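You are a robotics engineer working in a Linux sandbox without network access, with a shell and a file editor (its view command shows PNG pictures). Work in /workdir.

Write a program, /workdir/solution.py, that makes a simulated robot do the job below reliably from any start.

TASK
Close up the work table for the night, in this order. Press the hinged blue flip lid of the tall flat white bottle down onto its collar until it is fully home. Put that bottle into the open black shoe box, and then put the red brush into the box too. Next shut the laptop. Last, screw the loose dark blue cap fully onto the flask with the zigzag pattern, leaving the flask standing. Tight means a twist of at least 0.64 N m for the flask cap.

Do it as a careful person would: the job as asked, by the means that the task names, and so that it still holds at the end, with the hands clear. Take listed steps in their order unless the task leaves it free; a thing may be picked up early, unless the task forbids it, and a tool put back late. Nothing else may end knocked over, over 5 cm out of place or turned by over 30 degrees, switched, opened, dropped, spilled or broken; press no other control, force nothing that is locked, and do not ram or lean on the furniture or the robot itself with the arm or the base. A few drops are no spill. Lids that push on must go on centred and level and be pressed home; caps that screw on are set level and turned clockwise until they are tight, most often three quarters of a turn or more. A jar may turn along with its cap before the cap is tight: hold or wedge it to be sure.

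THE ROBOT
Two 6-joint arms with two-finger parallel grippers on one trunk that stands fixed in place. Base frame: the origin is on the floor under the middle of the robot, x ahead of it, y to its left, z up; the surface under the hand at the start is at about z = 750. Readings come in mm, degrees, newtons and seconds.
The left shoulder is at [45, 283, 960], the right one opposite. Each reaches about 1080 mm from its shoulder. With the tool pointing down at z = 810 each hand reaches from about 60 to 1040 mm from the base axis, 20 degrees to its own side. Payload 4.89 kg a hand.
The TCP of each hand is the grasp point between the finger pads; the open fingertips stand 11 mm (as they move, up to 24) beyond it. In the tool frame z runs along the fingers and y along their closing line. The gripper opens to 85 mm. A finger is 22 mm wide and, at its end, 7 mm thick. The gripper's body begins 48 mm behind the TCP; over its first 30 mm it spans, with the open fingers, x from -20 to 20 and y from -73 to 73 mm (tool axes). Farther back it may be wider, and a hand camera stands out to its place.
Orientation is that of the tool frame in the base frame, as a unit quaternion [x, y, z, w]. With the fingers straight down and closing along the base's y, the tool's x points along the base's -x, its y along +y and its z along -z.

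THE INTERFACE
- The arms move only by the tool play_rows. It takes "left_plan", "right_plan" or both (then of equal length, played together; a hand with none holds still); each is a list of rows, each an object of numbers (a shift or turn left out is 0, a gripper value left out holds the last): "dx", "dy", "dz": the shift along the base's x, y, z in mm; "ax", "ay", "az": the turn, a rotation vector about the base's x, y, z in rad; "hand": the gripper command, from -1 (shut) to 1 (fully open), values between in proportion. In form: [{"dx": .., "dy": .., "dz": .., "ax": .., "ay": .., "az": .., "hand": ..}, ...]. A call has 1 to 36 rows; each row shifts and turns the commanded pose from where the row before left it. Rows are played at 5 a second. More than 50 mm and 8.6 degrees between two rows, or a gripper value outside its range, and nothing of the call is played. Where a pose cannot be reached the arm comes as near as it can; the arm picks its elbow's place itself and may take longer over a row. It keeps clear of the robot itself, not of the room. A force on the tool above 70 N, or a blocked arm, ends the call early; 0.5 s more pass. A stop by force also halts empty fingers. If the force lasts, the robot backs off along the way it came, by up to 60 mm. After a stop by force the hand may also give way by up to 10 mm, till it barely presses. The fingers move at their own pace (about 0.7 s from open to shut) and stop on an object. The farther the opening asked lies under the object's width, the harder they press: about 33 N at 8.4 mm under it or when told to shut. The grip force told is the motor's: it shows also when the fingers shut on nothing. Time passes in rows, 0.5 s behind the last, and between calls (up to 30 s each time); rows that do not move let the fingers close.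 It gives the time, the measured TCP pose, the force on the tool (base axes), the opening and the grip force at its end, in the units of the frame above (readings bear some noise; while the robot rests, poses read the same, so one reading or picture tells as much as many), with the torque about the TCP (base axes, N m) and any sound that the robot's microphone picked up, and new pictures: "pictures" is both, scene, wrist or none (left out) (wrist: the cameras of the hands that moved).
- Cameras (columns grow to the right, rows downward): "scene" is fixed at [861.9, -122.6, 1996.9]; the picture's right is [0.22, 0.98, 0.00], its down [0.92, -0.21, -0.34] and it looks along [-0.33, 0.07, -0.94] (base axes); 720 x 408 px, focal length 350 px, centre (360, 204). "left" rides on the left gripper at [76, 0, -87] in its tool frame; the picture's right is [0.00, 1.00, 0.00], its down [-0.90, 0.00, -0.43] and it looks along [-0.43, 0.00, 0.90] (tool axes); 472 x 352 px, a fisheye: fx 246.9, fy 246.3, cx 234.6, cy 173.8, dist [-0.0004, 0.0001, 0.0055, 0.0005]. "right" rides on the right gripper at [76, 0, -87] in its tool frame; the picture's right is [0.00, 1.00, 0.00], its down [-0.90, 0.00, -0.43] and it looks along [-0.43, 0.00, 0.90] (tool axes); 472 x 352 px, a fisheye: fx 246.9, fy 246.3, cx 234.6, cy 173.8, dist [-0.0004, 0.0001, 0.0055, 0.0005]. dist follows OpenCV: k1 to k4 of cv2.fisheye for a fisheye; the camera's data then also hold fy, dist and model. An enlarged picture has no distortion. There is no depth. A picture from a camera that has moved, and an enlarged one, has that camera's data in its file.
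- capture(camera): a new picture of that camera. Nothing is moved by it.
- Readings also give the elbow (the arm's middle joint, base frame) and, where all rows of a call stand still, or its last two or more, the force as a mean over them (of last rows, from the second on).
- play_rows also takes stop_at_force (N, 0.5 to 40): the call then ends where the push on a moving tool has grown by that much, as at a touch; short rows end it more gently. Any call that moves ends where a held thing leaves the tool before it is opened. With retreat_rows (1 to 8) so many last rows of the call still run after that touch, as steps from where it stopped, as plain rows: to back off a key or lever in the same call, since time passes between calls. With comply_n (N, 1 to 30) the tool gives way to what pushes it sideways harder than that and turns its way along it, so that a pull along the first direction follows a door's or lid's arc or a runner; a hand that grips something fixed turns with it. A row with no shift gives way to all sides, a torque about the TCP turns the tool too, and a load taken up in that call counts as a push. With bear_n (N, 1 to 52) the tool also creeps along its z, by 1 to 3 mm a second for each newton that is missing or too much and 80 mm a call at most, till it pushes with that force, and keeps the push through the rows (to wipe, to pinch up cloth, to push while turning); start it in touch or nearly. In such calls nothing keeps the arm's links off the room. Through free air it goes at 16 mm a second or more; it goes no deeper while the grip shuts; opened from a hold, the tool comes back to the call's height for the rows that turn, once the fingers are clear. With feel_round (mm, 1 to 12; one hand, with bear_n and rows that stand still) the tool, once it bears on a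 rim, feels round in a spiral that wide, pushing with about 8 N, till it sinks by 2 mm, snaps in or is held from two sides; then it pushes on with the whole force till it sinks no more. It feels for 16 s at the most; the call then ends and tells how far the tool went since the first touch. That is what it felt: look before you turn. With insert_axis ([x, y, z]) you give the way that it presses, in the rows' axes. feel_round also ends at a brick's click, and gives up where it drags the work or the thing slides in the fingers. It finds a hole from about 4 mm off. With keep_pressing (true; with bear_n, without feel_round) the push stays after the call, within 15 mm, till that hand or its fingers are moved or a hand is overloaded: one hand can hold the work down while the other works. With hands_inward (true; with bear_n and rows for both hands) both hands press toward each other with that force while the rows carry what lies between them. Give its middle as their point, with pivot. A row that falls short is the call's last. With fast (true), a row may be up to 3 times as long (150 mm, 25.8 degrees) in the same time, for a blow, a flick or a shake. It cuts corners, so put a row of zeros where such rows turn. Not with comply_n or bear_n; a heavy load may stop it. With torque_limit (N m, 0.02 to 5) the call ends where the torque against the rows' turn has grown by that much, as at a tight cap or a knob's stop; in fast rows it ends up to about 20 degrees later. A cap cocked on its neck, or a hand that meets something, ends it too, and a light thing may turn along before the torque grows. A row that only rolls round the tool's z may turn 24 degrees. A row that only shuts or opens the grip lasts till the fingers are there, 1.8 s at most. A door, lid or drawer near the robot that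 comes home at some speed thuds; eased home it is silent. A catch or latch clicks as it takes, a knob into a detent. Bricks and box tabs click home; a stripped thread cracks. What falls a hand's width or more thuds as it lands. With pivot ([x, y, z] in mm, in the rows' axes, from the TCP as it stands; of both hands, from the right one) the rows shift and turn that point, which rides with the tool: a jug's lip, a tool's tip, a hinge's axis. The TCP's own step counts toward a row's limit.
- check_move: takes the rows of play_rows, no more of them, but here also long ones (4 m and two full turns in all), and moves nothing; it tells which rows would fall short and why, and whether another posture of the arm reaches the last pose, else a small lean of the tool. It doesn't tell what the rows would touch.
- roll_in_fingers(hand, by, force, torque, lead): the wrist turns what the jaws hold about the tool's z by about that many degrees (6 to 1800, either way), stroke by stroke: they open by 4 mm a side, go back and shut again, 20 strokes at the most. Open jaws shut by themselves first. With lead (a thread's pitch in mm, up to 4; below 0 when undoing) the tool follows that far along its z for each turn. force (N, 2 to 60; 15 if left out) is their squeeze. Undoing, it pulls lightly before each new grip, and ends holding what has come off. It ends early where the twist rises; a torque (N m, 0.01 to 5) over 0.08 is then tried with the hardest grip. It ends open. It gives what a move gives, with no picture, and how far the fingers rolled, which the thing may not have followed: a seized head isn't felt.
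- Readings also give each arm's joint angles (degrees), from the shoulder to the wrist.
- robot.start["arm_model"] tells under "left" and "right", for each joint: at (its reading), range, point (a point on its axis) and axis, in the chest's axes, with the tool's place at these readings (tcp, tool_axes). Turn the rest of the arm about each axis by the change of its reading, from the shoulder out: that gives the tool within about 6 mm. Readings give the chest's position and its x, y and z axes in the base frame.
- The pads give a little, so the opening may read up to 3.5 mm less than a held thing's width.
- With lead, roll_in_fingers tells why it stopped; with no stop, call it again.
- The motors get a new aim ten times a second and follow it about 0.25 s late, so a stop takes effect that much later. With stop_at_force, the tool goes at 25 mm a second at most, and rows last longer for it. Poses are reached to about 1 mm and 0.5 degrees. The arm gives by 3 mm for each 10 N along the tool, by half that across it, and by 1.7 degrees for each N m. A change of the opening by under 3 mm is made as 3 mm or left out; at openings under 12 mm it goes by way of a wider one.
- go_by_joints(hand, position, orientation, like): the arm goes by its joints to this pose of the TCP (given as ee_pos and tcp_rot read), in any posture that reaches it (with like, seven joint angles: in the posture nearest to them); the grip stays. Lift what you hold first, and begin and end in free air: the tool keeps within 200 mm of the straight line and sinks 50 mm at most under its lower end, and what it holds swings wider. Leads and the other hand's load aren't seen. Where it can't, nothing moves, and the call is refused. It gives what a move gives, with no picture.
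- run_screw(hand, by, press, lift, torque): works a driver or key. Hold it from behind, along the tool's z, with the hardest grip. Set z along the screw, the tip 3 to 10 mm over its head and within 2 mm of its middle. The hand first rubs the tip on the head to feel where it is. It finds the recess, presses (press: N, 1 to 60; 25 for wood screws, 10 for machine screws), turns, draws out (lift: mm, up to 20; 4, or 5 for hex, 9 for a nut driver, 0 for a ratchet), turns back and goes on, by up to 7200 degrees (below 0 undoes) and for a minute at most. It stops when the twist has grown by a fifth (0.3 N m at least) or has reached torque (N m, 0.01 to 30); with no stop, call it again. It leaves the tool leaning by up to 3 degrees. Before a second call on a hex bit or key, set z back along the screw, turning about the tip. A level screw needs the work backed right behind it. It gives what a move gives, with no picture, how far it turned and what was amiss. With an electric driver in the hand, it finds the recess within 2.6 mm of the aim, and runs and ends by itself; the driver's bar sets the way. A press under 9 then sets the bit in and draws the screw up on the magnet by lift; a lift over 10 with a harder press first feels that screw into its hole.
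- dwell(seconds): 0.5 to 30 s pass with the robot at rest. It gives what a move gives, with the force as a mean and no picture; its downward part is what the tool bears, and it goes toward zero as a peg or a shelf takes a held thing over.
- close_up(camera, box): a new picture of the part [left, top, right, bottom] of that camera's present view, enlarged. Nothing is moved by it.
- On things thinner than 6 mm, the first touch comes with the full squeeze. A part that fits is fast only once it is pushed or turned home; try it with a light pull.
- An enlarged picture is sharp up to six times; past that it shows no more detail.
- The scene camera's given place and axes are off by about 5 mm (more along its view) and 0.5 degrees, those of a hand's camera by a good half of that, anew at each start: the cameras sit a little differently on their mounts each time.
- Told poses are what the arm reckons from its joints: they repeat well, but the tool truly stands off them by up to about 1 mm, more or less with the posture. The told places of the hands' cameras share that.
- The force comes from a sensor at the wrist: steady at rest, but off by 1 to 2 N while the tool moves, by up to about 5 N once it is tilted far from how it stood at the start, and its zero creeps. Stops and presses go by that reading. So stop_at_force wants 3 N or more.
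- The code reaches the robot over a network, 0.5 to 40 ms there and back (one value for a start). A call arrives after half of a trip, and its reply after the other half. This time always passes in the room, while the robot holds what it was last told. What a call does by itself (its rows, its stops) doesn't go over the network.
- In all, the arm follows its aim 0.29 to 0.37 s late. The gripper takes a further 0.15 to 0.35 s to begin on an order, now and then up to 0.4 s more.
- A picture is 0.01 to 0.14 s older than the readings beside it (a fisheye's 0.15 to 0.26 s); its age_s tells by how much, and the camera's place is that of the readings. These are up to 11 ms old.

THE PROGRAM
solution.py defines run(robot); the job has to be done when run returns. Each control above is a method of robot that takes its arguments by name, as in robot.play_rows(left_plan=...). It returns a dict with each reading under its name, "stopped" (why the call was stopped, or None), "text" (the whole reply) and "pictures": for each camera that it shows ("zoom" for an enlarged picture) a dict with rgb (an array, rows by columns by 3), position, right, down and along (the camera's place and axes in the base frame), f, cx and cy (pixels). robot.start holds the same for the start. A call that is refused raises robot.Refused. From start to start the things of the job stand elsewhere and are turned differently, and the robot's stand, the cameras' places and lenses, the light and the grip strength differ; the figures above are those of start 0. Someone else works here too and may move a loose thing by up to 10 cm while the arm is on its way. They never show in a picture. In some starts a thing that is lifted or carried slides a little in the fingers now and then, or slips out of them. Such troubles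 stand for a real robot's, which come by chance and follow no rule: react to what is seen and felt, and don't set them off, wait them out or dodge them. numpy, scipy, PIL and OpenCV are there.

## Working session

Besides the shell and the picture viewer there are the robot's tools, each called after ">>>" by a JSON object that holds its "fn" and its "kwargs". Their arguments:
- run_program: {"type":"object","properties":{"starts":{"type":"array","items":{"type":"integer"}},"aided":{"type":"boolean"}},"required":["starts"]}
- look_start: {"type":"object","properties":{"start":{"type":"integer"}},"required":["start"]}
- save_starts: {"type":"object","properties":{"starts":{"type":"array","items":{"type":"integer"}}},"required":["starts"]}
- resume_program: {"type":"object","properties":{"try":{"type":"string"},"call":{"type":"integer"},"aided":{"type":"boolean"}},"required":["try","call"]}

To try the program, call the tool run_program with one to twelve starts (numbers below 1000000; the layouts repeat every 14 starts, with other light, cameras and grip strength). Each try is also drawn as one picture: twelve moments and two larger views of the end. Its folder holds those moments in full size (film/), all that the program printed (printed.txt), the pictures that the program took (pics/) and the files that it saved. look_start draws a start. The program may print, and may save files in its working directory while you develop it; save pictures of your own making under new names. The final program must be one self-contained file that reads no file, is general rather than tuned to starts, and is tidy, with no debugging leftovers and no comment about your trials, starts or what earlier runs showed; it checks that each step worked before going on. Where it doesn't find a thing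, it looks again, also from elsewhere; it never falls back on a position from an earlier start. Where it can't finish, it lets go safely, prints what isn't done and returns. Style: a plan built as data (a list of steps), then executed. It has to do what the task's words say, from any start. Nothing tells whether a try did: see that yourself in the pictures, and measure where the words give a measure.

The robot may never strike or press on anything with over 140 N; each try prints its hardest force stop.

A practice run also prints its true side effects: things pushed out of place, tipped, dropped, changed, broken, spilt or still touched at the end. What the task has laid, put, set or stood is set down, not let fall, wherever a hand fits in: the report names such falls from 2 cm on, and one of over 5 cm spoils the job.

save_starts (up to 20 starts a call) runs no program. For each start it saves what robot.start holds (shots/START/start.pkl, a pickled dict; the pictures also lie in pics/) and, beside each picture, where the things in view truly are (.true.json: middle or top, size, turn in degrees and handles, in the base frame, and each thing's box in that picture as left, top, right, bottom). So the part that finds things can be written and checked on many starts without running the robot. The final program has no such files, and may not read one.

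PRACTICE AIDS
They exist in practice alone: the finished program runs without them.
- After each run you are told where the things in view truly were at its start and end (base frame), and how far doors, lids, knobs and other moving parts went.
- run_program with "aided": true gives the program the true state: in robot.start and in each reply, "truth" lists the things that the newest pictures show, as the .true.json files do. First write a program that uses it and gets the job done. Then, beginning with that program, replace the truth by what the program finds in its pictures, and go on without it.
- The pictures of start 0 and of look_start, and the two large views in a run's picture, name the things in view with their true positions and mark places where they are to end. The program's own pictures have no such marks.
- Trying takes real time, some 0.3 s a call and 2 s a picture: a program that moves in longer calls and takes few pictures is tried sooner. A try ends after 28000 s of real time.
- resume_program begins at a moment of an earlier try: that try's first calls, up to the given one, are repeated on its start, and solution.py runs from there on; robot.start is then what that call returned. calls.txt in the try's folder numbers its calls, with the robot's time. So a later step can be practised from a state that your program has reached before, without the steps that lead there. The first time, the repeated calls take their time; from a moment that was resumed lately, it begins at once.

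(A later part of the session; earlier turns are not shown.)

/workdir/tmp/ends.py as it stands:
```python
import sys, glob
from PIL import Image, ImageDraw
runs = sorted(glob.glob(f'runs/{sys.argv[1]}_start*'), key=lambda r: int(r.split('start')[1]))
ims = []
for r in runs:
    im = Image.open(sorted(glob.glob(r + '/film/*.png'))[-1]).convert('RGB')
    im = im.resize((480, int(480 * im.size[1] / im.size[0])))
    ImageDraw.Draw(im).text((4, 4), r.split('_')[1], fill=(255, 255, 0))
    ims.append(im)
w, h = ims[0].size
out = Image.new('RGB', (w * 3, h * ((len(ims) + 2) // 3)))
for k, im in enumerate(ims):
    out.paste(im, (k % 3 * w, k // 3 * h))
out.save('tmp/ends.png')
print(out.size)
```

View /workdir/tmp/ends.png

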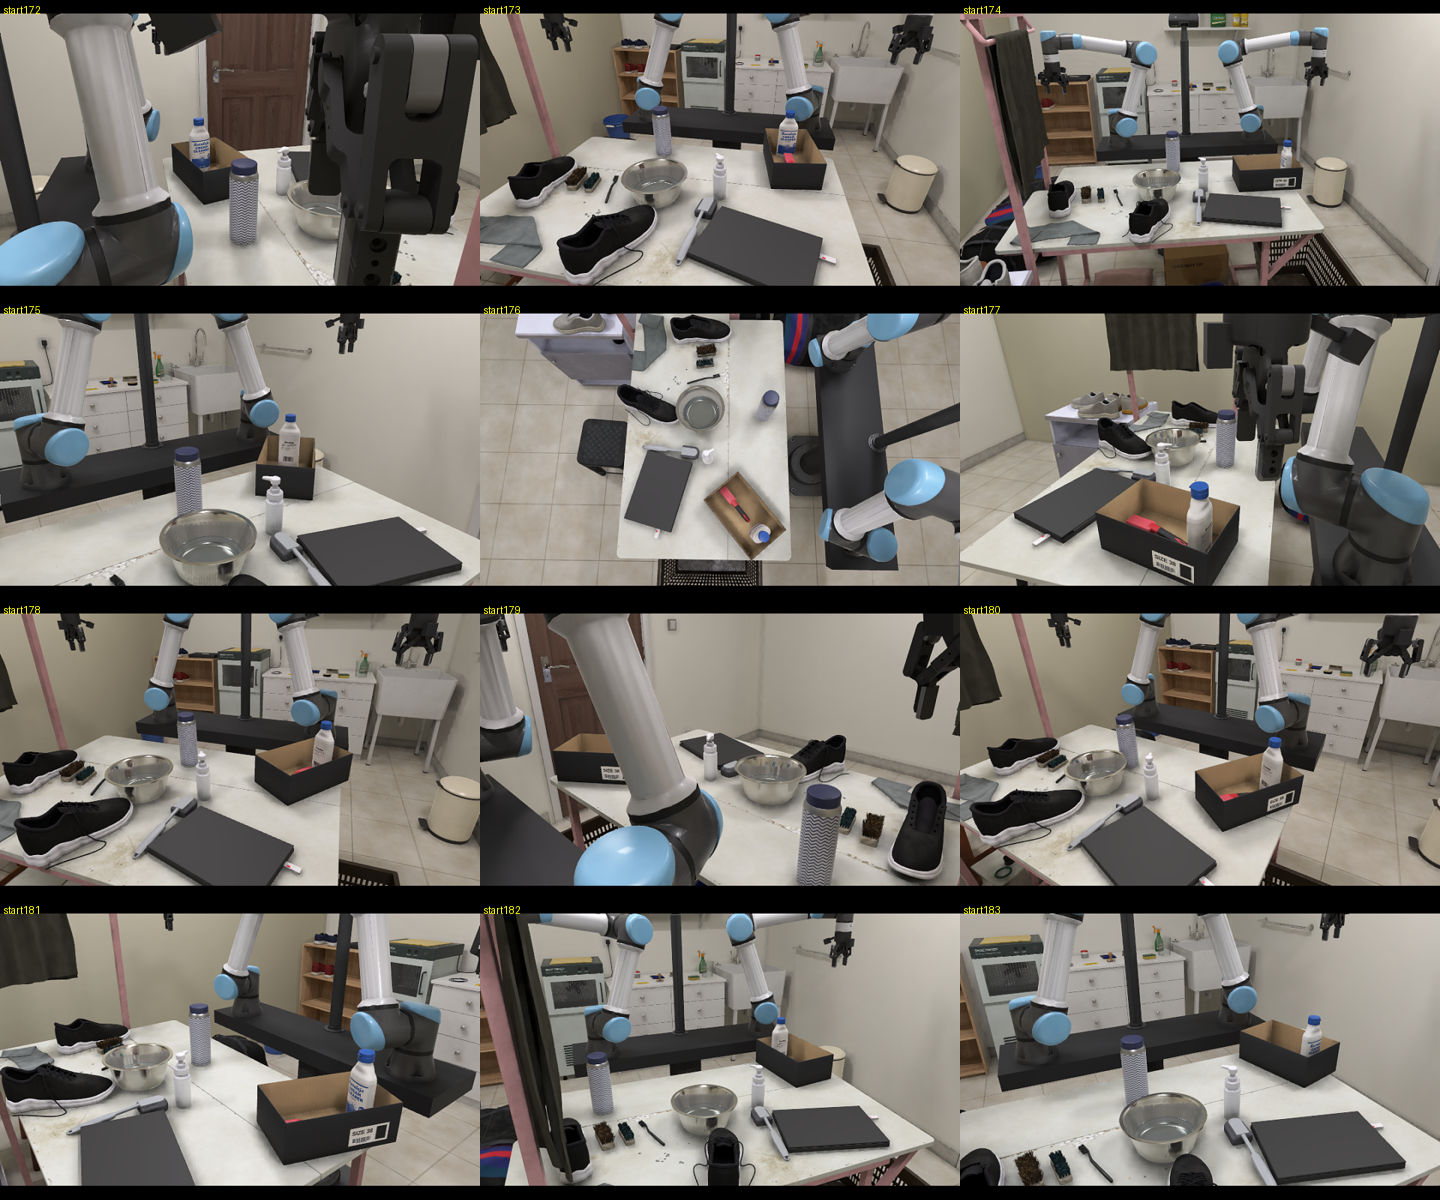

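>>> {"fn": "run_program", "kwargs": {"starts": [184,185,186,187,188,189,190,191,192,193,194,195]}}

```text
start 184: the program ran to its end; ended at 666 s after 346 calls; force stops 0; side effects: none; picture: runs/067_start184/film.png
truly, at the start (base frame, mm): cream cleaner flip lid middle [496.0, -111.0, 974.0], turned to 110.0 degrees (shut 0.0, open 150.0); cream cleaner middle [488.0, -140.0, 853.0], turned -15.0 degrees; shoe box middle [509.0, 306.0, 808.0], turned -146.0 degrees; red sole brush middle [676.0, 9.0, 770.0], turned 78.0 degrees; laptop lid middle [728.0, 268.0, 866.0], turned to 111.0 degrees (shut 0.0, open 111.0); zigzag-patterned flask middle [412.0, -243.0, 850.0], turned -95.0 degrees; flask cap middle [450.0, -350.0, 761.0], turned 90.0 degrees; foam cleaner pump middle [646.0, 77.0, 908.0], slid to -0.0 (shut 0.0, open 13.0); steel bowl middle [687.0, -144.0, 798.0], turned 90.0 degrees; narrow detail brush middle [682.0, -327.0, 755.0], turned 107.0 degrees; pump collar middle [650.0, 79.0, 823.0], turned -60.0 degrees; stiff nylon shoe brush middle [675.0, -408.0, 768.0], turned 99.0 degrees
truly, at the end (base frame, mm): cream cleaner flip lid middle [425.0, 252.0, 964.0], turned to -0.0 degrees (shut 0.0, open 150.0); cream cleaner middle [425.0, 252.0, 857.0], turned -57.0 degrees; shoe box middle [509.0, 306.0, 808.0], turned -146.0 degrees; red sole brush middle [545.0, 331.0, 774.0], turned -57.0 degrees; laptop lid middle [873.0, 228.0, 771.0], turned to -0.0 degrees (shut 0.0, open 111.0); zigzag-patterned flask middle [410.0, -244.0, 850.0], turned -98.0 degrees
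truly, parts that move: cream cleaner flip lid turns from 0 (shut) to 150 (open) degrees: 110 at the start, -0 to 110 on the way, -0 at the end; laptop lid turns from 0 (shut) to 111 (open) degrees: 111 at the start, -0 to 111 on the way, -0 at the end; foam cleaner pump slides from 0 (shut) to 13 (open) mm: -0 at the start, -0 to -0 on the way, -0 at the end; laptop grave key slides from 0 (shut) to 2 (open) mm: -0 at the start, -0 to -0 on the way, -0 at the end; laptop one key slides from 0 (shut) to 2 (open) mm: -0 at the start, -0 to -0 on the way, -0 at the end; laptop two key slides from 0 (shut) to 2 (open) mm: -0 at the start, -0 to -0 on the way, -0 at the end; laptop three key slides from 0 (shut) to 2 (open) mm: -0 at the start, -0 to -0 on the way, -0 at the end; laptop tab key slides from 0 (shut) to 2 (open) mm: -0 at the start, -0 to -0 on the way, -0 at the end
1. find the things on the table
2. press the bottle's flip lid home
  the flip lid was pressed down to +1.0 mm from home
3. put the bottle into the box
4. put the brush into the box
5. shut the laptop
  the laptop's lid was pressed down to +1.2 mm from shut
6. screw the cap onto the flask
  the cap met a twist of 0.92 N m after 353 degrees
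7. take the hands clear
Done.

start 185: the program ran to its end; ended at 701 s after 348 calls; force stops 0; side effects: none; picture: runs/067_start185/film.png
truly, at the start (base frame, mm): cream cleaner flip lid middle [499.0, -156.0, 974.0], turned to 110.0 degrees (shut 0.0, open 150.0); cream cleaner middle [471.0, -168.0, 853.0], turned -66.0 degrees; shoe box middle [433.0, 177.0, 808.0], turned -104.0 degrees; red sole brush middle [676.0, 9.0, 770.0], turned 78.0 degrees; laptop lid middle [728.0, 268.0, 866.0], turned to 111.0 degrees (shut 0.0, open 111.0); zigzag-patterned flask middle [345.0, -115.0, 850.0], turned -173.0 degrees; foam cleaner pump middle [646.0, 77.0, 908.0], slid to -0.0 (shut 0.0, open 13.0); pump collar middle [650.0, 79.0, 823.0], turned -60.0 degrees; foam cleaner bottle middle [650.0, 79.0, 812.0], turned -60.0 degrees; steel bowl middle [687.0, -144.0, 798.0], turned 90.0 degrees; flask cap middle [450.0, -350.0, 761.0], turned 90.0 degrees
truly, at the end (base frame, mm): cream cleaner flip lid middle [409.0, 80.0, 964.0], turned to -0.0 degrees (shut 0.0, open 150.0); cream cleaner middle [410.0, 80.0, 857.0], turned -14.0 degrees; shoe box middle [433.0, 177.0, 808.0], turned -104.0 degrees; red sole brush middle [442.0, 218.0, 774.0], turned -15.0 degrees; laptop lid middle [873.0, 228.0, 771.0], turned to -0.0 degrees (shut 0.0, open 111.0); zigzag-patterned flask middle [345.0, -113.0, 850.0], turned 179.0 degrees
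truly, parts that move: cream cleaner flip lid turns from 0 (shut) to 150 (open) degrees: 110 at the start, -0 to 110 on the way, -0 at the end; laptop lid turns from 0 (shut) to 111 (open) degrees: 111 at the start, -0 to 111 on the way, -0 at the end; foam cleaner pump slides from 0 (shut) to 13 (open) mm: -0 at the start, -0 to -0 on the way, -0 at the end; laptop esc key slides from 0 (shut) to 2 (open) mm: -0 at the start, -0 to -0 on the way, -0 at the end; laptop f one key slides from 0 (shut) to 2 (open) mm: -0 at the start, -0 to -0 on the way, -0 at the end; laptop f two key slides from 0 (shut) to 2 (open) mm: -0 at the start, -0 to -0 on the way, -0 at the end; laptop grave key slides from 0 (shut) to 2 (open) mm: -0 at the start, -0 to -0 on the way, -0 at the end; laptop one key slides from 0 (shut) to 2 (open) mm: -0 at the start, -0 to -0 on the way, -0 at the end
1. find the things on the table
2. press the bottle's flip lid home
  the flip lid was pressed down to +0.3 mm from home
3. put the bottle into the box
4. put the brush into the box
5. shut the laptop
  the laptop's lid was pressed down to +2.1 mm from shut
6. screw the cap onto the flask
  the cap met a twist of 0.76 N m after 356 degrees
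7. take the hands clear
Done.

start 186: the program ran to its end; ended at 733 s after 374 calls; force stops 0; side effects: none; picture: runs/067_start186/film.png
truly, at the start (base frame, mm): cream cleaner flip lid middle [431.0, 109.0, 974.0], turned to 110.0 degrees (shut 0.0, open 150.0); cream cleaner middle [431.0, 79.0, 853.0], turned -1.0 degrees; shoe box middle [429.0, 289.0, 808.0], turned 103.0 degrees; red sole brush middle [676.0, 59.0, 770.0], turned 78.0 degrees; laptop lid middle [728.0, 318.0, 866.0], turned to 111.0 degrees (shut 0.0, open 111.0); zigzag-patterned flask middle [436.0, -89.0, 850.0], turned -26.0 degrees; foam cleaner pump middle [646.0, 127.0, 908.0], slid to -0.0 (shut 0.0, open 13.0); pump collar middle [650.0, 129.0, 823.0], turned -60.0 degrees; foam cleaner bottle middle [650.0, 129.0, 812.0], turned -60.0 degrees
truly, at the end (base frame, mm): cream cleaner flip lid middle [406.0, 386.0, 964.0], turned to -0.0 degrees (shut 0.0, open 150.0); cream cleaner middle [406.0, 386.0, 857.0], turned 13.0 degrees; shoe box middle [429.0, 289.0, 808.0], turned 103.0 degrees; red sole brush middle [438.0, 247.0, 774.0], turned -167.0 degrees; laptop lid middle [873.0, 278.0, 771.0], turned to -0.0 degrees (shut 0.0, open 111.0); zigzag-patterned flask middle [435.0, -90.0, 850.0], turned -30.0 degrees
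truly, parts that move: cream cleaner flip lid turns from 0 (shut) to 150 (open) degrees: 110 at the start, -0 to 110 on the way, -0 at the end; laptop lid turns from 0 (shut) to 111 (open) degrees: 111 at the start, -0 to 111 on the way, -0 at the end; foam cleaner pump slides from 0 (shut) to 13 (open) mm: -0 at the start, -0 to -0 on the way, -0 at the end; tongue of the black right trainer turns from 0 (shut) to 50 (open) degrees: -0 at the start, -0 to -0 on the way, -0 at the end; tongue of the black left trainer turns from 0 (shut) to 50 (open) degrees: -0 at the start, -0 to -0 on the way, -0 at the end; laptop esc key slides from 0 (shut) to 2 (open) mm: -0 at the start, -0 to -0 on the way, -0 at the end; laptop f one key slides from 0 (shut) to 2 (open) mm: -0 at the start, -0 to -0 on the way, -0 at the end; laptop grave key slides from 0 (shut) to 2 (open) mm: -0 at the start, -0 to -0 on the way, -0 at the end
1. find the things on the table
2. press the bottle's flip lid home
  the flip lid was pressed down to +0.3 mm from home
3. put the bottle into the box
4. put the brush into the box
5. shut the laptop
  the laptop's lid was pressed down to +1.7 mm from shut
6. screw the cap onto the flask
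  the cap met a twist of 0.92 N m after 353 degrees
7. take the hands clear
Done.

start 187: the program ran to its end; ended at 631 s after 344 calls; force stops 0; side effects: none; picture: runs/067_start187/film.png
truly, at the start (base frame, mm): cream cleaner flip lid middle [389.0, -5.0, 974.0], turned to 110.0 degrees (shut 0.0, open 150.0); cream cleaner middle [415.0, 11.0, 853.0], turned 121.0 degrees; shoe box middle [397.0, 332.0, 808.0], turned -172.0 degrees; red sole brush middle [676.0, 9.0, 770.0], turned 78.0 degrees; laptop lid middle [728.0, 268.0, 866.0], turned to 111.0 degrees (shut 0.0, open 111.0); zigzag-patterned flask middle [376.0, -235.0, 850.0], turned -119.0 degrees; foam cleaner pump middle [646.0, 77.0, 908.0], slid to -0.0 (shut 0.0, open 13.0); pump collar middle [650.0, 79.0, 823.0], turned -60.0 degrees; foam cleaner bottle middle [650.0, 79.0, 812.0], turned -60.0 degrees
truly, at the end (base frame, mm): cream cleaner flip lid middle [297.0, 318.0, 964.0], turned to -0.0 degrees (shut 0.0, open 150.0); cream cleaner middle [297.0, 318.0, 857.0], turned 98.0 degrees; shoe box middle [397.0, 332.0, 808.0], turned -172.0 degrees; red sole brush middle [435.0, 336.0, 774.0], turned -81.0 degrees; laptop lid middle [873.0, 228.0, 771.0], turned to -0.0 degrees (shut 0.0, open 111.0); zigzag-patterned flask middle [375.0, -234.0, 850.0], turned -121.0 degrees
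truly, parts that move: cream cleaner flip lid turns from 0 (shut) to 150 (open) degrees: 110 at the start, -0 to 110 on the way, -0 at the end; laptop lid turns from 0 (shut) to 111 (open) degrees: 111 at the start, -0 to 111 on the way, -0 at the end; foam cleaner pump slides from 0 (shut) to 13 (open) mm: -0 at the start, -0 to -0 on the way, -0 at the end; tongue of the black right trainer turns from 0 (shut) to 50 (open) degrees: -0 at the start, -0 to -0 on the way, -0 at the end; tongue of the black left trainer turns from 0 (shut) to 50 (open) degrees: -0 at the start, -0 to -0 on the way, -0 at the end; laptop grave key slides from 0 (shut) to 2 (open) mm: -0 at the start, -0 to -0 on the way, -0 at the end; laptop one key slides from 0 (shut) to 2 (open) mm: -0 at the start, -0 to -0 on the way, -0 at the end; laptop two key slides from 0 (shut) to 2 (open) mm: -0 at the start, -0 to -0 on the way, -0 at the end
1. find the things on the table
2. press the bottle's flip lid home
  the flip lid was pressed down to -0.2 mm from home
3. put the bottle into the box
4. put the brush into the box
5. shut the laptop
  the laptop's lid was pressed down to +1.2 mm from shut
6. screw the cap onto the flask
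  the cap met a twist of 0.92 N m after 351 degrees
7. take the hands clear
Done.

start 188: the program ran to its end; ended at 696 s after 337 calls; force stops 0; side effects: none; picture: runs/067_start188/film.png
truly, at the start (base frame, mm): cream cleaner flip lid middle [504.0, -11.0, 974.0], turned to 110.0 degrees (shut 0.0, open 150.0); cream cleaner middle [534.0, -11.0, 853.0], turned 90.0 degrees; shoe box middle [596.0, 355.0, 808.0], turned 90.0 degrees; red sole brush middle [676.0, -41.0, 770.0], turned 78.0 degrees; laptop lid middle [728.0, 218.0, 866.0], turned to 111.0 degrees (shut 0.0, open 111.0); zigzag-patterned flask middle [392.0, -107.0, 850.0], turned -31.0 degrees; foam cleaner pump middle [646.0, 27.0, 908.0], slid to -0.0 (shut 0.0, open 13.0); pump collar middle [650.0, 29.0, 823.0], turned -60.0 degrees; steel bowl middle [687.0, -194.0, 798.0], turned 90.0 degrees; foam cleaner bottle middle [650.0, 29.0, 812.0], turned -60.0 degrees; flask cap middle [450.0, -400.0, 761.0], turned 90.0 degrees; narrow detail brush middle [682.0, -377.0, 755.0], turned 107.0 degrees
truly, at the end (base frame, mm): cream cleaner flip lid middle [596.0, 455.0, 964.0], turned to -0.0 degrees (shut 0.0, open 150.0); cream cleaner middle [596.0, 455.0, 857.0], turned 0.0 degrees; shoe box middle [596.0, 355.0, 808.0], turned 90.0 degrees; red sole brush middle [595.0, 307.0, 774.0], turned 180.0 degrees; laptop lid middle [873.0, 178.0, 771.0], turned to -0.0 degrees (shut 0.0, open 111.0); zigzag-patterned flask middle [392.0, -107.0, 850.0], turned -32.0 degrees
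truly, parts that move: cream cleaner flip lid turns from 0 (shut) to 150 (open) degrees: 110 at the start, -0 to 110 on the way, -0 at the end; laptop lid turns from 0 (shut) to 111 (open) degrees: 111 at the start, -0 to 111 on the way, -0 at the end; foam cleaner pump slides from 0 (shut) to 13 (open) mm: -0 at the start, -0 to -0 on the way, -0 at the end; tongue of the black right trainer turns from 0 (shut) to 50 (open) degrees: -0 at the start, -0 to -0 on the way, -0 at the end; laptop grave key slides from 0 (shut) to 2 (open) mm: -0 at the start, -0 to -0 on the way, -0 at the end; laptop tab key slides from 0 (shut) to 2 (open) mm: -0 at the start, -0 to -0 on the way, -0 at the end; tongue of the black left trainer turns from 0 (shut) to 50 (open) degrees: -0 at the start, -0 to -0 on the way, -0 at the end; laptop one key slides from 0 (shut) to 2 (open) mm: -0 at the start, -0 to -0 on the way, -0 at the end
1. find the things on the table
2. press the bottle's flip lid home
  the flip lid was pressed down to +1.2 mm from home
3. put the bottle into the box
4. put the brush into the box
5. shut the laptop
  the laptop's lid was pressed down to +2.8 mm from shut
6. screw the cap onto the flask
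  the cap met a twist of 0.92 N m after 350 degrees
7. take the hands clear
Done.

start 189: the program ran to its end; ended at 637 s after 342 calls; force stops 0; side effects: none; picture: runs/067_start189/film.png
truly, at the start (base frame, mm): cream cleaner flip lid middle [309.0, 92.0, 974.0], turned to 110.0 degrees (shut 0.0, open 150.0); cream cleaner middle [339.0, 94.0, 853.0], turned 93.0 degrees; shoe box middle [398.0, 338.0, 808.0], turned -44.0 degrees; red sole brush middle [676.0, 9.0, 770.0], turned 79.0 degrees; laptop lid middle [727.0, 268.0, 866.0], turned to 111.0 degrees (shut 0.0, open 111.0); zigzag-patterned flask middle [470.0, -91.0, 850.0], turned -53.0 degrees; foam cleaner pump middle [646.0, 77.0, 908.0], slid to -0.0 (shut 0.0, open 13.0); pump collar middle [650.0, 79.0, 823.0], turned -60.0 degrees
truly, at the end (base frame, mm): cream cleaner flip lid middle [325.0, 408.0, 964.0], turned to -0.0 degrees (shut 0.0, open 150.0); cream cleaner middle [325.0, 407.0, 857.0], turned -136.0 degrees; shoe box middle [398.0, 338.0, 808.0], turned -44.0 degrees; red sole brush middle [432.0, 305.0, 774.0], turned -134.0 degrees; laptop lid middle [873.0, 228.0, 771.0], turned to -0.0 degrees (shut 0.0, open 111.0); zigzag-patterned flask middle [470.0, -91.0, 850.0], turned -59.0 degrees
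truly, parts that move: cream cleaner flip lid turns from 0 (shut) to 150 (open) degrees: 110 at the start, -0 to 110 on the way, -0 at the end; laptop lid turns from 0 (shut) to 111 (open) degrees: 111 at the start, -0 to 111 on the way, -0 at the end; foam cleaner pump slides from 0 (shut) to 13 (open) mm: -0 at the start, -0 to -0 on the way, -0 at the end; tongue of the black right trainer turns from 0 (shut) to 50 (open) degrees: -0 at the start, -0 to -0 on the way, -0 at the end; tongue of the black left trainer turns from 0 (shut) to 50 (open) degrees: -0 at the start, -0 to -0 on the way, -0 at the end; laptop grave key slides from 0 (shut) to 2 (open) mm: -0 at the start, -0 to -0 on the way, -0 at the end; laptop one key slides from 0 (shut) to 2 (open) mm: -0 at the start, -0 to -0 on the way, -0 at the end; laptop two key slides from 0 (shut) to 2 (open) mm: -0 at the start, -0 to -0 on the way, -0 at the end
1. find the things on the table
2. press the bottle's flip lid home
  the flip lid was pressed down to +0.3 mm from home
3. put the bottle into the box
4. put the brush into the box
5. shut the laptop
  the laptop's lid was pressed down to +1.8 mm from shut
6. screw the cap onto the flask
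  the cap met a twist of 0.92 N m after 354 degrees
7. take the hands clear
Done.

start 190: the program ran to its end; ended at 672 s after 331 calls; force stops 0; side effects: none; picture: runs/067_start190/film.png
truly, at the start (base frame, mm): cream cleaner flip lid middle [545.0, -30.0, 974.0], turned to 110.0 degrees (shut 0.0, open 150.0); cream cleaner middle [570.0, -13.0, 853.0], turned 123.0 degrees; shoe box middle [538.0, 328.0, 808.0], turned 130.0 degrees; red sole brush middle [726.0, 9.0, 770.0], turned 78.0 degrees; laptop lid middle [778.0, 268.0, 866.0], turned to 111.0 degrees (shut 0.0, open 111.0); zigzag-patterned flask middle [434.0, -146.0, 850.0], turned -143.0 degrees; foam cleaner pump middle [696.0, 77.0, 908.0], slid to -0.0 (shut 0.0, open 13.0); pump collar middle [700.0, 79.0, 823.0], turned -60.0 degrees; steel bowl middle [737.0, -144.0, 798.0], turned 90.0 degrees
truly, at the end (base frame, mm): cream cleaner flip lid middle [474.0, 403.0, 964.0], turned to -0.0 degrees (shut 0.0, open 150.0); cream cleaner middle [474.0, 404.0, 857.0], turned 38.0 degrees; shoe box middle [538.0, 328.0, 808.0], turned 130.0 degrees; red sole brush middle [569.0, 289.0, 774.0], turned -140.0 degrees; laptop lid middle [923.0, 228.0, 771.0], turned to -0.0 degrees (shut 0.0, open 111.0); zigzag-patterned flask middle [434.0, -147.0, 850.0], turned -144.0 degrees
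truly, parts that move: cream cleaner flip lid turns from 0 (shut) to 150 (open) degrees: 110 at the start, -0 to 110 on the way, -0 at the end; laptop lid turns from 0 (shut) to 111 (open) degrees: 111 at the start, -0 to 111 on the way, -0 at the end; foam cleaner pump slides from 0 (shut) to 13 (open) mm: -0 at the start, -0 to -0 on the way, -0 at the end; tongue of the black right trainer turns from 0 (shut) to 50 (open) degrees: -0 at the start, -0 to -0 on the way, -0 at the end; tongue of the black left trainer turns from 0 (shut) to 50 (open) degrees: -0 at the start, -0 to -0 on the way, -0 at the end; laptop tab key slides from 0 (shut) to 2 (open) mm: -0 at the start, -0 to -0 on the way, -0 at the end; laptop caps key slides from 0 (shut) to 2 (open) mm: -0 at the start, -0 to -0 on the way, -0 at the end; laptop shift key slides from 0 (shut) to 2 (open) mm: -0 at the start, -0 to -0 on the way, -0 at the end
1. find the things on the table
2. press the bottle's flip lid home
  the flip lid was pressed down to +0.2 mm from home
3. put the bottle into the box
4. put the brush into the box
5. shut the laptop
  the laptop's lid was pressed down to +2.4 mm from shut
6. screw the cap onto the flask
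  the cap met a twist of 0.76 N m after 355 degrees
7. take the hands clear
Done.

start 191: the program ran to its end; ended at 628 s after 342 calls; force stops 0; side effects: none; picture: runs/067_start191/film.png
truly, at the start (base frame, mm): cream cleaner flip lid middle [325.0, 116.0, 974.0], turned to 110.0 degrees (shut 0.0, open 150.0); cream cleaner middle [296.0, 125.0, 853.0], turned -107.0 degrees; shoe box middle [529.0, 395.0, 808.0], turned 167.0 degrees; red sole brush middle [676.0, 59.0, 770.0], turned 78.0 degrees; laptop lid middle [728.0, 318.0, 866.0], turned to 111.0 degrees (shut 0.0, open 111.0); zigzag-patterned flask middle [474.0, -95.0, 850.0], turned -126.0 degrees; foam cleaner pump middle [646.0, 127.0, 908.0], slid to -0.0 (shut 0.0, open 13.0); pump collar middle [650.0, 129.0, 823.0], turned -60.0 degrees; foam cleaner bottle middle [650.0, 129.0, 812.0], turned -60.0 degrees; steel bowl middle [687.0, -94.0, 798.0], turned 90.0 degrees; flask cap middle [450.0, -300.0, 761.0], turned 90.0 degrees
truly, at the end (base frame, mm): cream cleaner flip lid middle [430.0, 414.0, 964.0], turned to -0.0 degrees (shut 0.0, open 150.0); cream cleaner middle [430.0, 414.0, 857.0], turned 76.0 degrees; shoe box middle [529.0, 395.0, 808.0], turned 167.0 degrees; red sole brush middle [568.0, 386.0, 774.0], turned -103.0 degrees; laptop lid middle [873.0, 278.0, 771.0], turned to -0.0 degrees (shut 0.0, open 111.0); zigzag-patterned flask middle [474.0, -96.0, 850.0], turned -130.0 degrees
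truly, parts that move: cream cleaner flip lid turns from 0 (shut) to 150 (open) degrees: 110 at the start, -0 to 110 on the way, -0 at the end; laptop lid turns from 0 (shut) to 111 (open) degrees: 111 at the start, -0 to 111 on the way, -0 at the end; foam cleaner pump slides from 0 (shut) to 13 (open) mm: -0 at the start, -0 to -0 on the way, -0 at the end; tongue of the black right trainer turns from 0 (shut) to 50 (open) degrees: -0 at the start, -0 to -0 on the way, -0 at the end; tongue of the black left trainer turns from 0 (shut) to 50 (open) degrees: -0 at the start, -0 to -0 on the way, -0 at the end; laptop grave key slides from 0 (shut) to 2 (open) mm: -0 at the start, -0 to -0 on the way, -0 at the end; laptop one key slides from 0 (shut) to 2 (open) mm: -0 at the start, -0 to -0 on the way, -0 at the end; laptop tab key slides from 0 (shut) to 2 (open) mm: -0 at the start, -0 to -0 on the way, -0 at the end
1. find the things on the table
2. press the bottle's flip lid home
  the flip lid was pressed down to +0.6 mm from home
3. put the bottle into the box
4. put the brush into the box
5. shut the laptop
  the laptop's lid was pressed down to +2.9 mm from shut
6. screw the cap onto the flask
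  the cap met a twist of 0.92 N m after 355 degrees
7. take the hands clear
Done.

start 192: the program ran to its end; ended at 677 s after 346 calls; force stops 0; side effects: none; picture: runs/067_start192/film.png
truly, at the start (base frame, mm): cream cleaner flip lid middle [373.0, -214.0, 974.0], turned to 110.0 degrees (shut 0.0, open 150.0); cream cleaner middle [343.0, -220.0, 853.0], turned -78.0 degrees; shoe box middle [428.0, 386.0, 808.0], turned -39.0 degrees; red sole brush middle [676.0, 9.0, 770.0], turned 78.0 degrees; laptop lid middle [728.0, 268.0, 866.0], turned to 111.0 degrees (shut 0.0, open 111.0); zigzag-patterned flask middle [434.0, -89.0, 850.0], turned -152.0 degrees; foam cleaner pump middle [646.0, 77.0, 908.0], slid to -0.0 (shut 0.0, open 13.0); pump collar middle [650.0, 79.0, 823.0], turned -60.0 degrees; foam cleaner bottle middle [650.0, 79.0, 812.0], turned -60.0 degrees; steel bowl middle [687.0, -144.0, 798.0], turned 90.0 degrees; flask cap middle [450.0, -350.0, 761.0], turned 90.0 degrees; narrow detail brush middle [682.0, -327.0, 755.0], turned 107.0 degrees; stiff nylon shoe brush middle [675.0, -408.0, 768.0], turned 99.0 degrees
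truly, at the end (base frame, mm): cream cleaner flip lid middle [350.0, 447.0, 964.0], turned to -0.0 degrees (shut 0.0, open 150.0); cream cleaner middle [351.0, 447.0, 857.0], turned -127.0 degrees; shoe box middle [428.0, 386.0, 808.0], turned -39.0 degrees; red sole brush middle [466.0, 353.0, 774.0], turned -128.0 degrees; laptop lid middle [873.0, 228.0, 771.0], turned to -0.0 degrees (shut 0.0, open 111.0); zigzag-patterned flask middle [434.0, -88.0, 850.0], turned -162.0 degrees
truly, parts that move: cream cleaner flip lid turns from 0 (shut) to 150 (open) degrees: 110 at the start, -0 to 110 on the way, -0 at the end; laptop lid turns from 0 (shut) to 111 (open) degrees: 111 at the start, -0 to 111 on the way, -0 at the end; foam cleaner pump slides from 0 (shut) to 13 (open) mm: -0 at the start, -0 to -0 on the way, -0 at the end; laptop grave key slides from 0 (shut) to 2 (open) mm: -0 at the start, -0 to -0 on the way, -0 at the end; laptop one key slides from 0 (shut) to 2 (open) mm: -0 at the start, -0 to -0 on the way, -0 at the end; laptop two key slides from 0 (shut) to 2 (open) mm: -0 at the start, -0 to -0 on the way, -0 at the end; laptop three key slides from 0 (shut) to 2 (open) mm: -0 at the start, -0 to -0 on the way, -0 at the end; laptop tab key slides from 0 (shut) to 2 (open) mm: -0 at the start, -0 to -0 on the way, -0 at the end
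1. find the things on the table
2. press the bottle's flip lid home
  the flip lid was pressed down to +0.4 mm from home
3. put the bottle into the box
4. put the brush into the box
5. shut the laptop
  the laptop's lid was pressed down to +2.2 mm from shut
6. screw the cap onto the flask
  the cap met a twist of 0.76 N m after 356 degrees
7. take the hands clear
Done.

start 193: the program ran to its end; ended at 684 s after 368 calls; force stops 0; side effects: none; picture: runs/067_start193/film.png
truly, at the start (base frame, mm): cream cleaner flip lid middle [481.0, -114.0, 974.0], turned to 110.0 degrees (shut 0.0, open 150.0); cream cleaner middle [463.0, -139.0, 853.0], turned -36.0 degrees; shoe box middle [497.0, 350.0, 808.0], turned -56.0 degrees; red sole brush middle [618.0, 124.0, 770.0], turned 97.0 degrees; laptop lid middle [777.0, 218.0, 866.0], turned to 111.0 degrees (shut 0.0, open 111.0); zigzag-patterned flask middle [467.0, -489.0, 850.0], turned -102.0 degrees; foam cleaner pump middle [696.0, 27.0, 908.0], slid to -0.0 (shut 0.0, open 13.0); pump collar middle [700.0, 29.0, 823.0], turned -60.0 degrees; foam cleaner bottle middle [700.0, 29.0, 812.0], turned -60.0 degrees; flask cap middle [500.0, -400.0, 761.0], turned 90.0 degrees
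truly, at the end (base frame, mm): cream cleaner flip lid middle [553.0, 266.0, 964.0], turned to -0.0 degrees (shut 0.0, open 150.0); cream cleaner middle [553.0, 266.0, 857.0], turned 35.0 degrees; shoe box middle [497.0, 350.0, 808.0], turned -56.0 degrees; red sole brush middle [469.0, 393.0, 774.0], turned 34.0 degrees; laptop lid middle [923.0, 178.0, 771.0], turned to -0.0 degrees (shut 0.0, open 111.0); zigzag-patterned flask middle [466.0, -488.0, 850.0], turned -111.0 degrees; flask cap middle [466.0, -488.0, 962.0], turned 66.0 degrees
truly, parts that move: cream cleaner flip lid turns from 0 (shut) to 150 (open) degrees: 110 at the start, -0 to 110 on the way, -0 at the end; laptop lid turns from 0 (shut) to 111 (open) degrees: 111 at the start, -0 to 111 on the way, -0 at the end; foam cleaner pump slides from 0 (shut) to 13 (open) mm: -0 at the start, -0 to -0 on the way, -0 at the end; laptop grave key slides from 0 (shut) to 2 (open) mm: -0 at the start, -0 to -0 on the way, -0 at the end; laptop tab key slides from 0 (shut) to 2 (open) mm: -0 at the start, -0 to -0 on the way, -0 at the end; laptop caps key slides from 0 (shut) to 2 (open) mm: -0 at the start, -0 to -0 on the way, -0 at the end; laptop shift key slides from 0 (shut) to 2 (open) mm: -0 at the start, -0 to -0 on the way, -0 at the end; laptop ctrl key slides from 0 (shut) to 2 (open) mm: -0 at the start, -0 to -0 on the way, -0 at the end
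1. find the things on the table
2. press the bottle's flip lid home
  the flip lid was pressed down to +0.6 mm from home
3. put the bottle into the box
4. put the brush into the box
5. shut the laptop
  the laptop's lid was pressed down to +2.0 mm from shut
6. screw the cap onto the flask
  the cap slipped out of the fingers
  the cap met a twist of 0.76 N m after 357 degrees
7. take the hands clear
Done.

start 194: the program ran to its end; ended at 657 s after 344 calls; force stops 0; side effects: none; picture: runs/067_start194/film.png
truly, at the start (base frame, mm): cream cleaner flip lid middle [328.0, -4.0, 974.0], turned to 110.0 degrees (shut 0.0, open 150.0); cream cleaner middle [345.0, 21.0, 853.0], turned 146.0 degrees; shoe box middle [505.0, 381.0, 808.0], turned 146.0 degrees; red sole brush middle [676.0, 9.0, 770.0], turned 78.0 degrees; laptop lid middle [728.0, 268.0, 866.0], turned to 111.0 degrees (shut 0.0, open 111.0); zigzag-patterned flask middle [515.0, -148.0, 850.0], turned 91.0 degrees; foam cleaner pump middle [646.0, 77.0, 908.0], slid to -0.0 (shut 0.0, open 13.0); pump collar middle [650.0, 79.0, 823.0], turned -60.0 degrees; steel bowl middle [687.0, -144.0, 798.0], turned 90.0 degrees
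truly, at the end (base frame, mm): cream cleaner flip lid middle [422.0, 437.0, 964.0], turned to -0.0 degrees (shut 0.0, open 150.0); cream cleaner middle [423.0, 436.0, 857.0], turned -125.0 degrees; shoe box middle [505.0, 381.0, 808.0], turned 146.0 degrees; red sole brush middle [546.0, 353.0, 774.0], turned -124.0 degrees; laptop lid middle [873.0, 228.0, 771.0], turned to -0.0 degrees (shut 0.0, open 111.0); zigzag-patterned flask middle [514.0, -150.0, 850.0], turned 90.0 degrees
truly, parts that move: cream cleaner flip lid turns from 0 (shut) to 150 (open) degrees: 110 at the start, -0 to 110 on the way, -0 at the end; laptop lid turns from 0 (shut) to 111 (open) degrees: 111 at the start, -0 to 111 on the way, -0 at the end; foam cleaner pump slides from 0 (shut) to 13 (open) mm: -0 at the start, -0 to -0 on the way, -0 at the end; tongue of the black right trainer turns from 0 (shut) to 50 (open) degrees: -0 at the start, -0 to -0 on the way, -0 at the end; tongue of the black left trainer turns from 0 (shut) to 50 (open) degrees: -0 at the start, -0 to -0 on the way, -0 at the end; laptop esc key slides from 0 (shut) to 2 (open) mm: -0 at the start, -0 to -0 on the way, -0 at the end; laptop f two key slides from 0 (shut) to 2 (open) mm: -0 at the start, -0 to -0 on the way, -0 at the end; laptop grave key slides from 0 (shut) to 2 (open) mm: -0 at the start, -0 to -0 on the way, -0 at the end
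1. find the things on the table
2. press the bottle's flip lid home
  the flip lid was pressed down to -0.2 mm from home
3. put the bottle into the box
4. put the brush into the box
5. shut the laptop
  the laptop's lid was pressed down to +1.4 mm from shut
6. screw the cap onto the flask
  the cap met a twist of 0.92 N m after 351 degrees
7. take the hands clear
Done.

start 195: the program ran to its end; ended at 747 s after 409 calls; force stops 0; side effects: none; picture: runs/067_start195/film.png
truly, at the start (base frame, mm): cream cleaner flip lid middle [512.0, 210.0, 974.0], turned to 110.0 degrees (shut 0.0, open 150.0); cream cleaner middle [508.0, 180.0, 853.0], turned -7.0 degrees; shoe box middle [472.0, 423.0, 808.0], turned 159.0 degrees; red sole brush middle [726.0, 9.0, 770.0], turned 78.0 degrees; laptop lid middle [778.0, 268.0, 866.0], turned to 111.0 degrees (shut 0.0, open 111.0); zigzag-patterned flask middle [497.0, -146.0, 850.0], turned -86.0 degrees; foam cleaner pump middle [696.0, 77.0, 908.0], slid to -0.0 (shut 0.0, open 13.0); pump collar middle [700.0, 79.0, 823.0], turned -60.0 degrees
truly, at the end (base frame, mm): cream cleaner flip lid middle [392.0, 455.0, 964.0], turned to -0.0 degrees (shut 0.0, open 150.0); cream cleaner middle [392.0, 455.0, 857.0], turned 70.0 degrees; shoe box middle [472.0, 423.0, 808.0], turned 159.0 degrees; red sole brush middle [519.0, 403.0, 774.0], turned -110.0 degrees; laptop lid middle [923.0, 228.0, 771.0], turned to -0.0 degrees (shut 0.0, open 111.0); zigzag-patterned flask middle [498.0, -147.0, 850.0], turned -87.0 degrees
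truly, parts that move: cream cleaner flip lid turns from 0 (shut) to 150 (open) degrees: 110 at the start, -0 to 110 on the way, -0 at the end; laptop lid turns from 0 (shut) to 111 (open) degrees: 111 at the start, -0 to 111 on the way, -0 at the end; foam cleaner pump slides from 0 (shut) to 13 (open) mm: -0 at the start, -0 to -0 on the way, -0 at the end; tongue of the black right trainer turns from 0 (shut) to 50 (open) degrees: -0 at the start, -0 to -0 on the way, -0 at the end; tongue of the black left trainer turns from 0 (shut) to 50 (open) degrees: -0 at the start, -0 to -0 on the way, -0 at the end; laptop esc key slides from 0 (shut) to 2 (open) mm: -0 at the start, -0 to -0 on the way, -0 at the end; laptop f one key slides from 0 (shut) to 2 (open) mm: -0 at the start, -0 to -0 on the way, -0 at the end; laptop f two key slides from 0 (shut) to 2 (open) mm: -0 at the start, -0 to -0 on the way, -0 at the end
1. find the things on the table
2. press the bottle's flip lid home
  the flip lid was pressed down to +0.1 mm from home
3. put the bottle into the box
4. put the brush into the box
5. shut the laptop
  the laptop's lid was pressed down to +1.9 mm from shut
6. screw the cap onto the flask
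  the cap slipped out of the fingers
  the cap met a twist of 0.92 N m after 350 degrees
7. take the hands clear
Done.
```

```bash
cd /workdir; cmp solution.py lib.py && echo same; wc -l solution.py; python3 tmp/ends.py 067; ls
```

```text
same
2060 solution.py
(1440, 1200)
__pycache__
build.sh
data.py
dev.txt
ed.py
fake.py
lib.py
logv.py
pics
res.sh
runs
shots
solution.py
src
start0
tmp
tools_mont.py
tr.py
```

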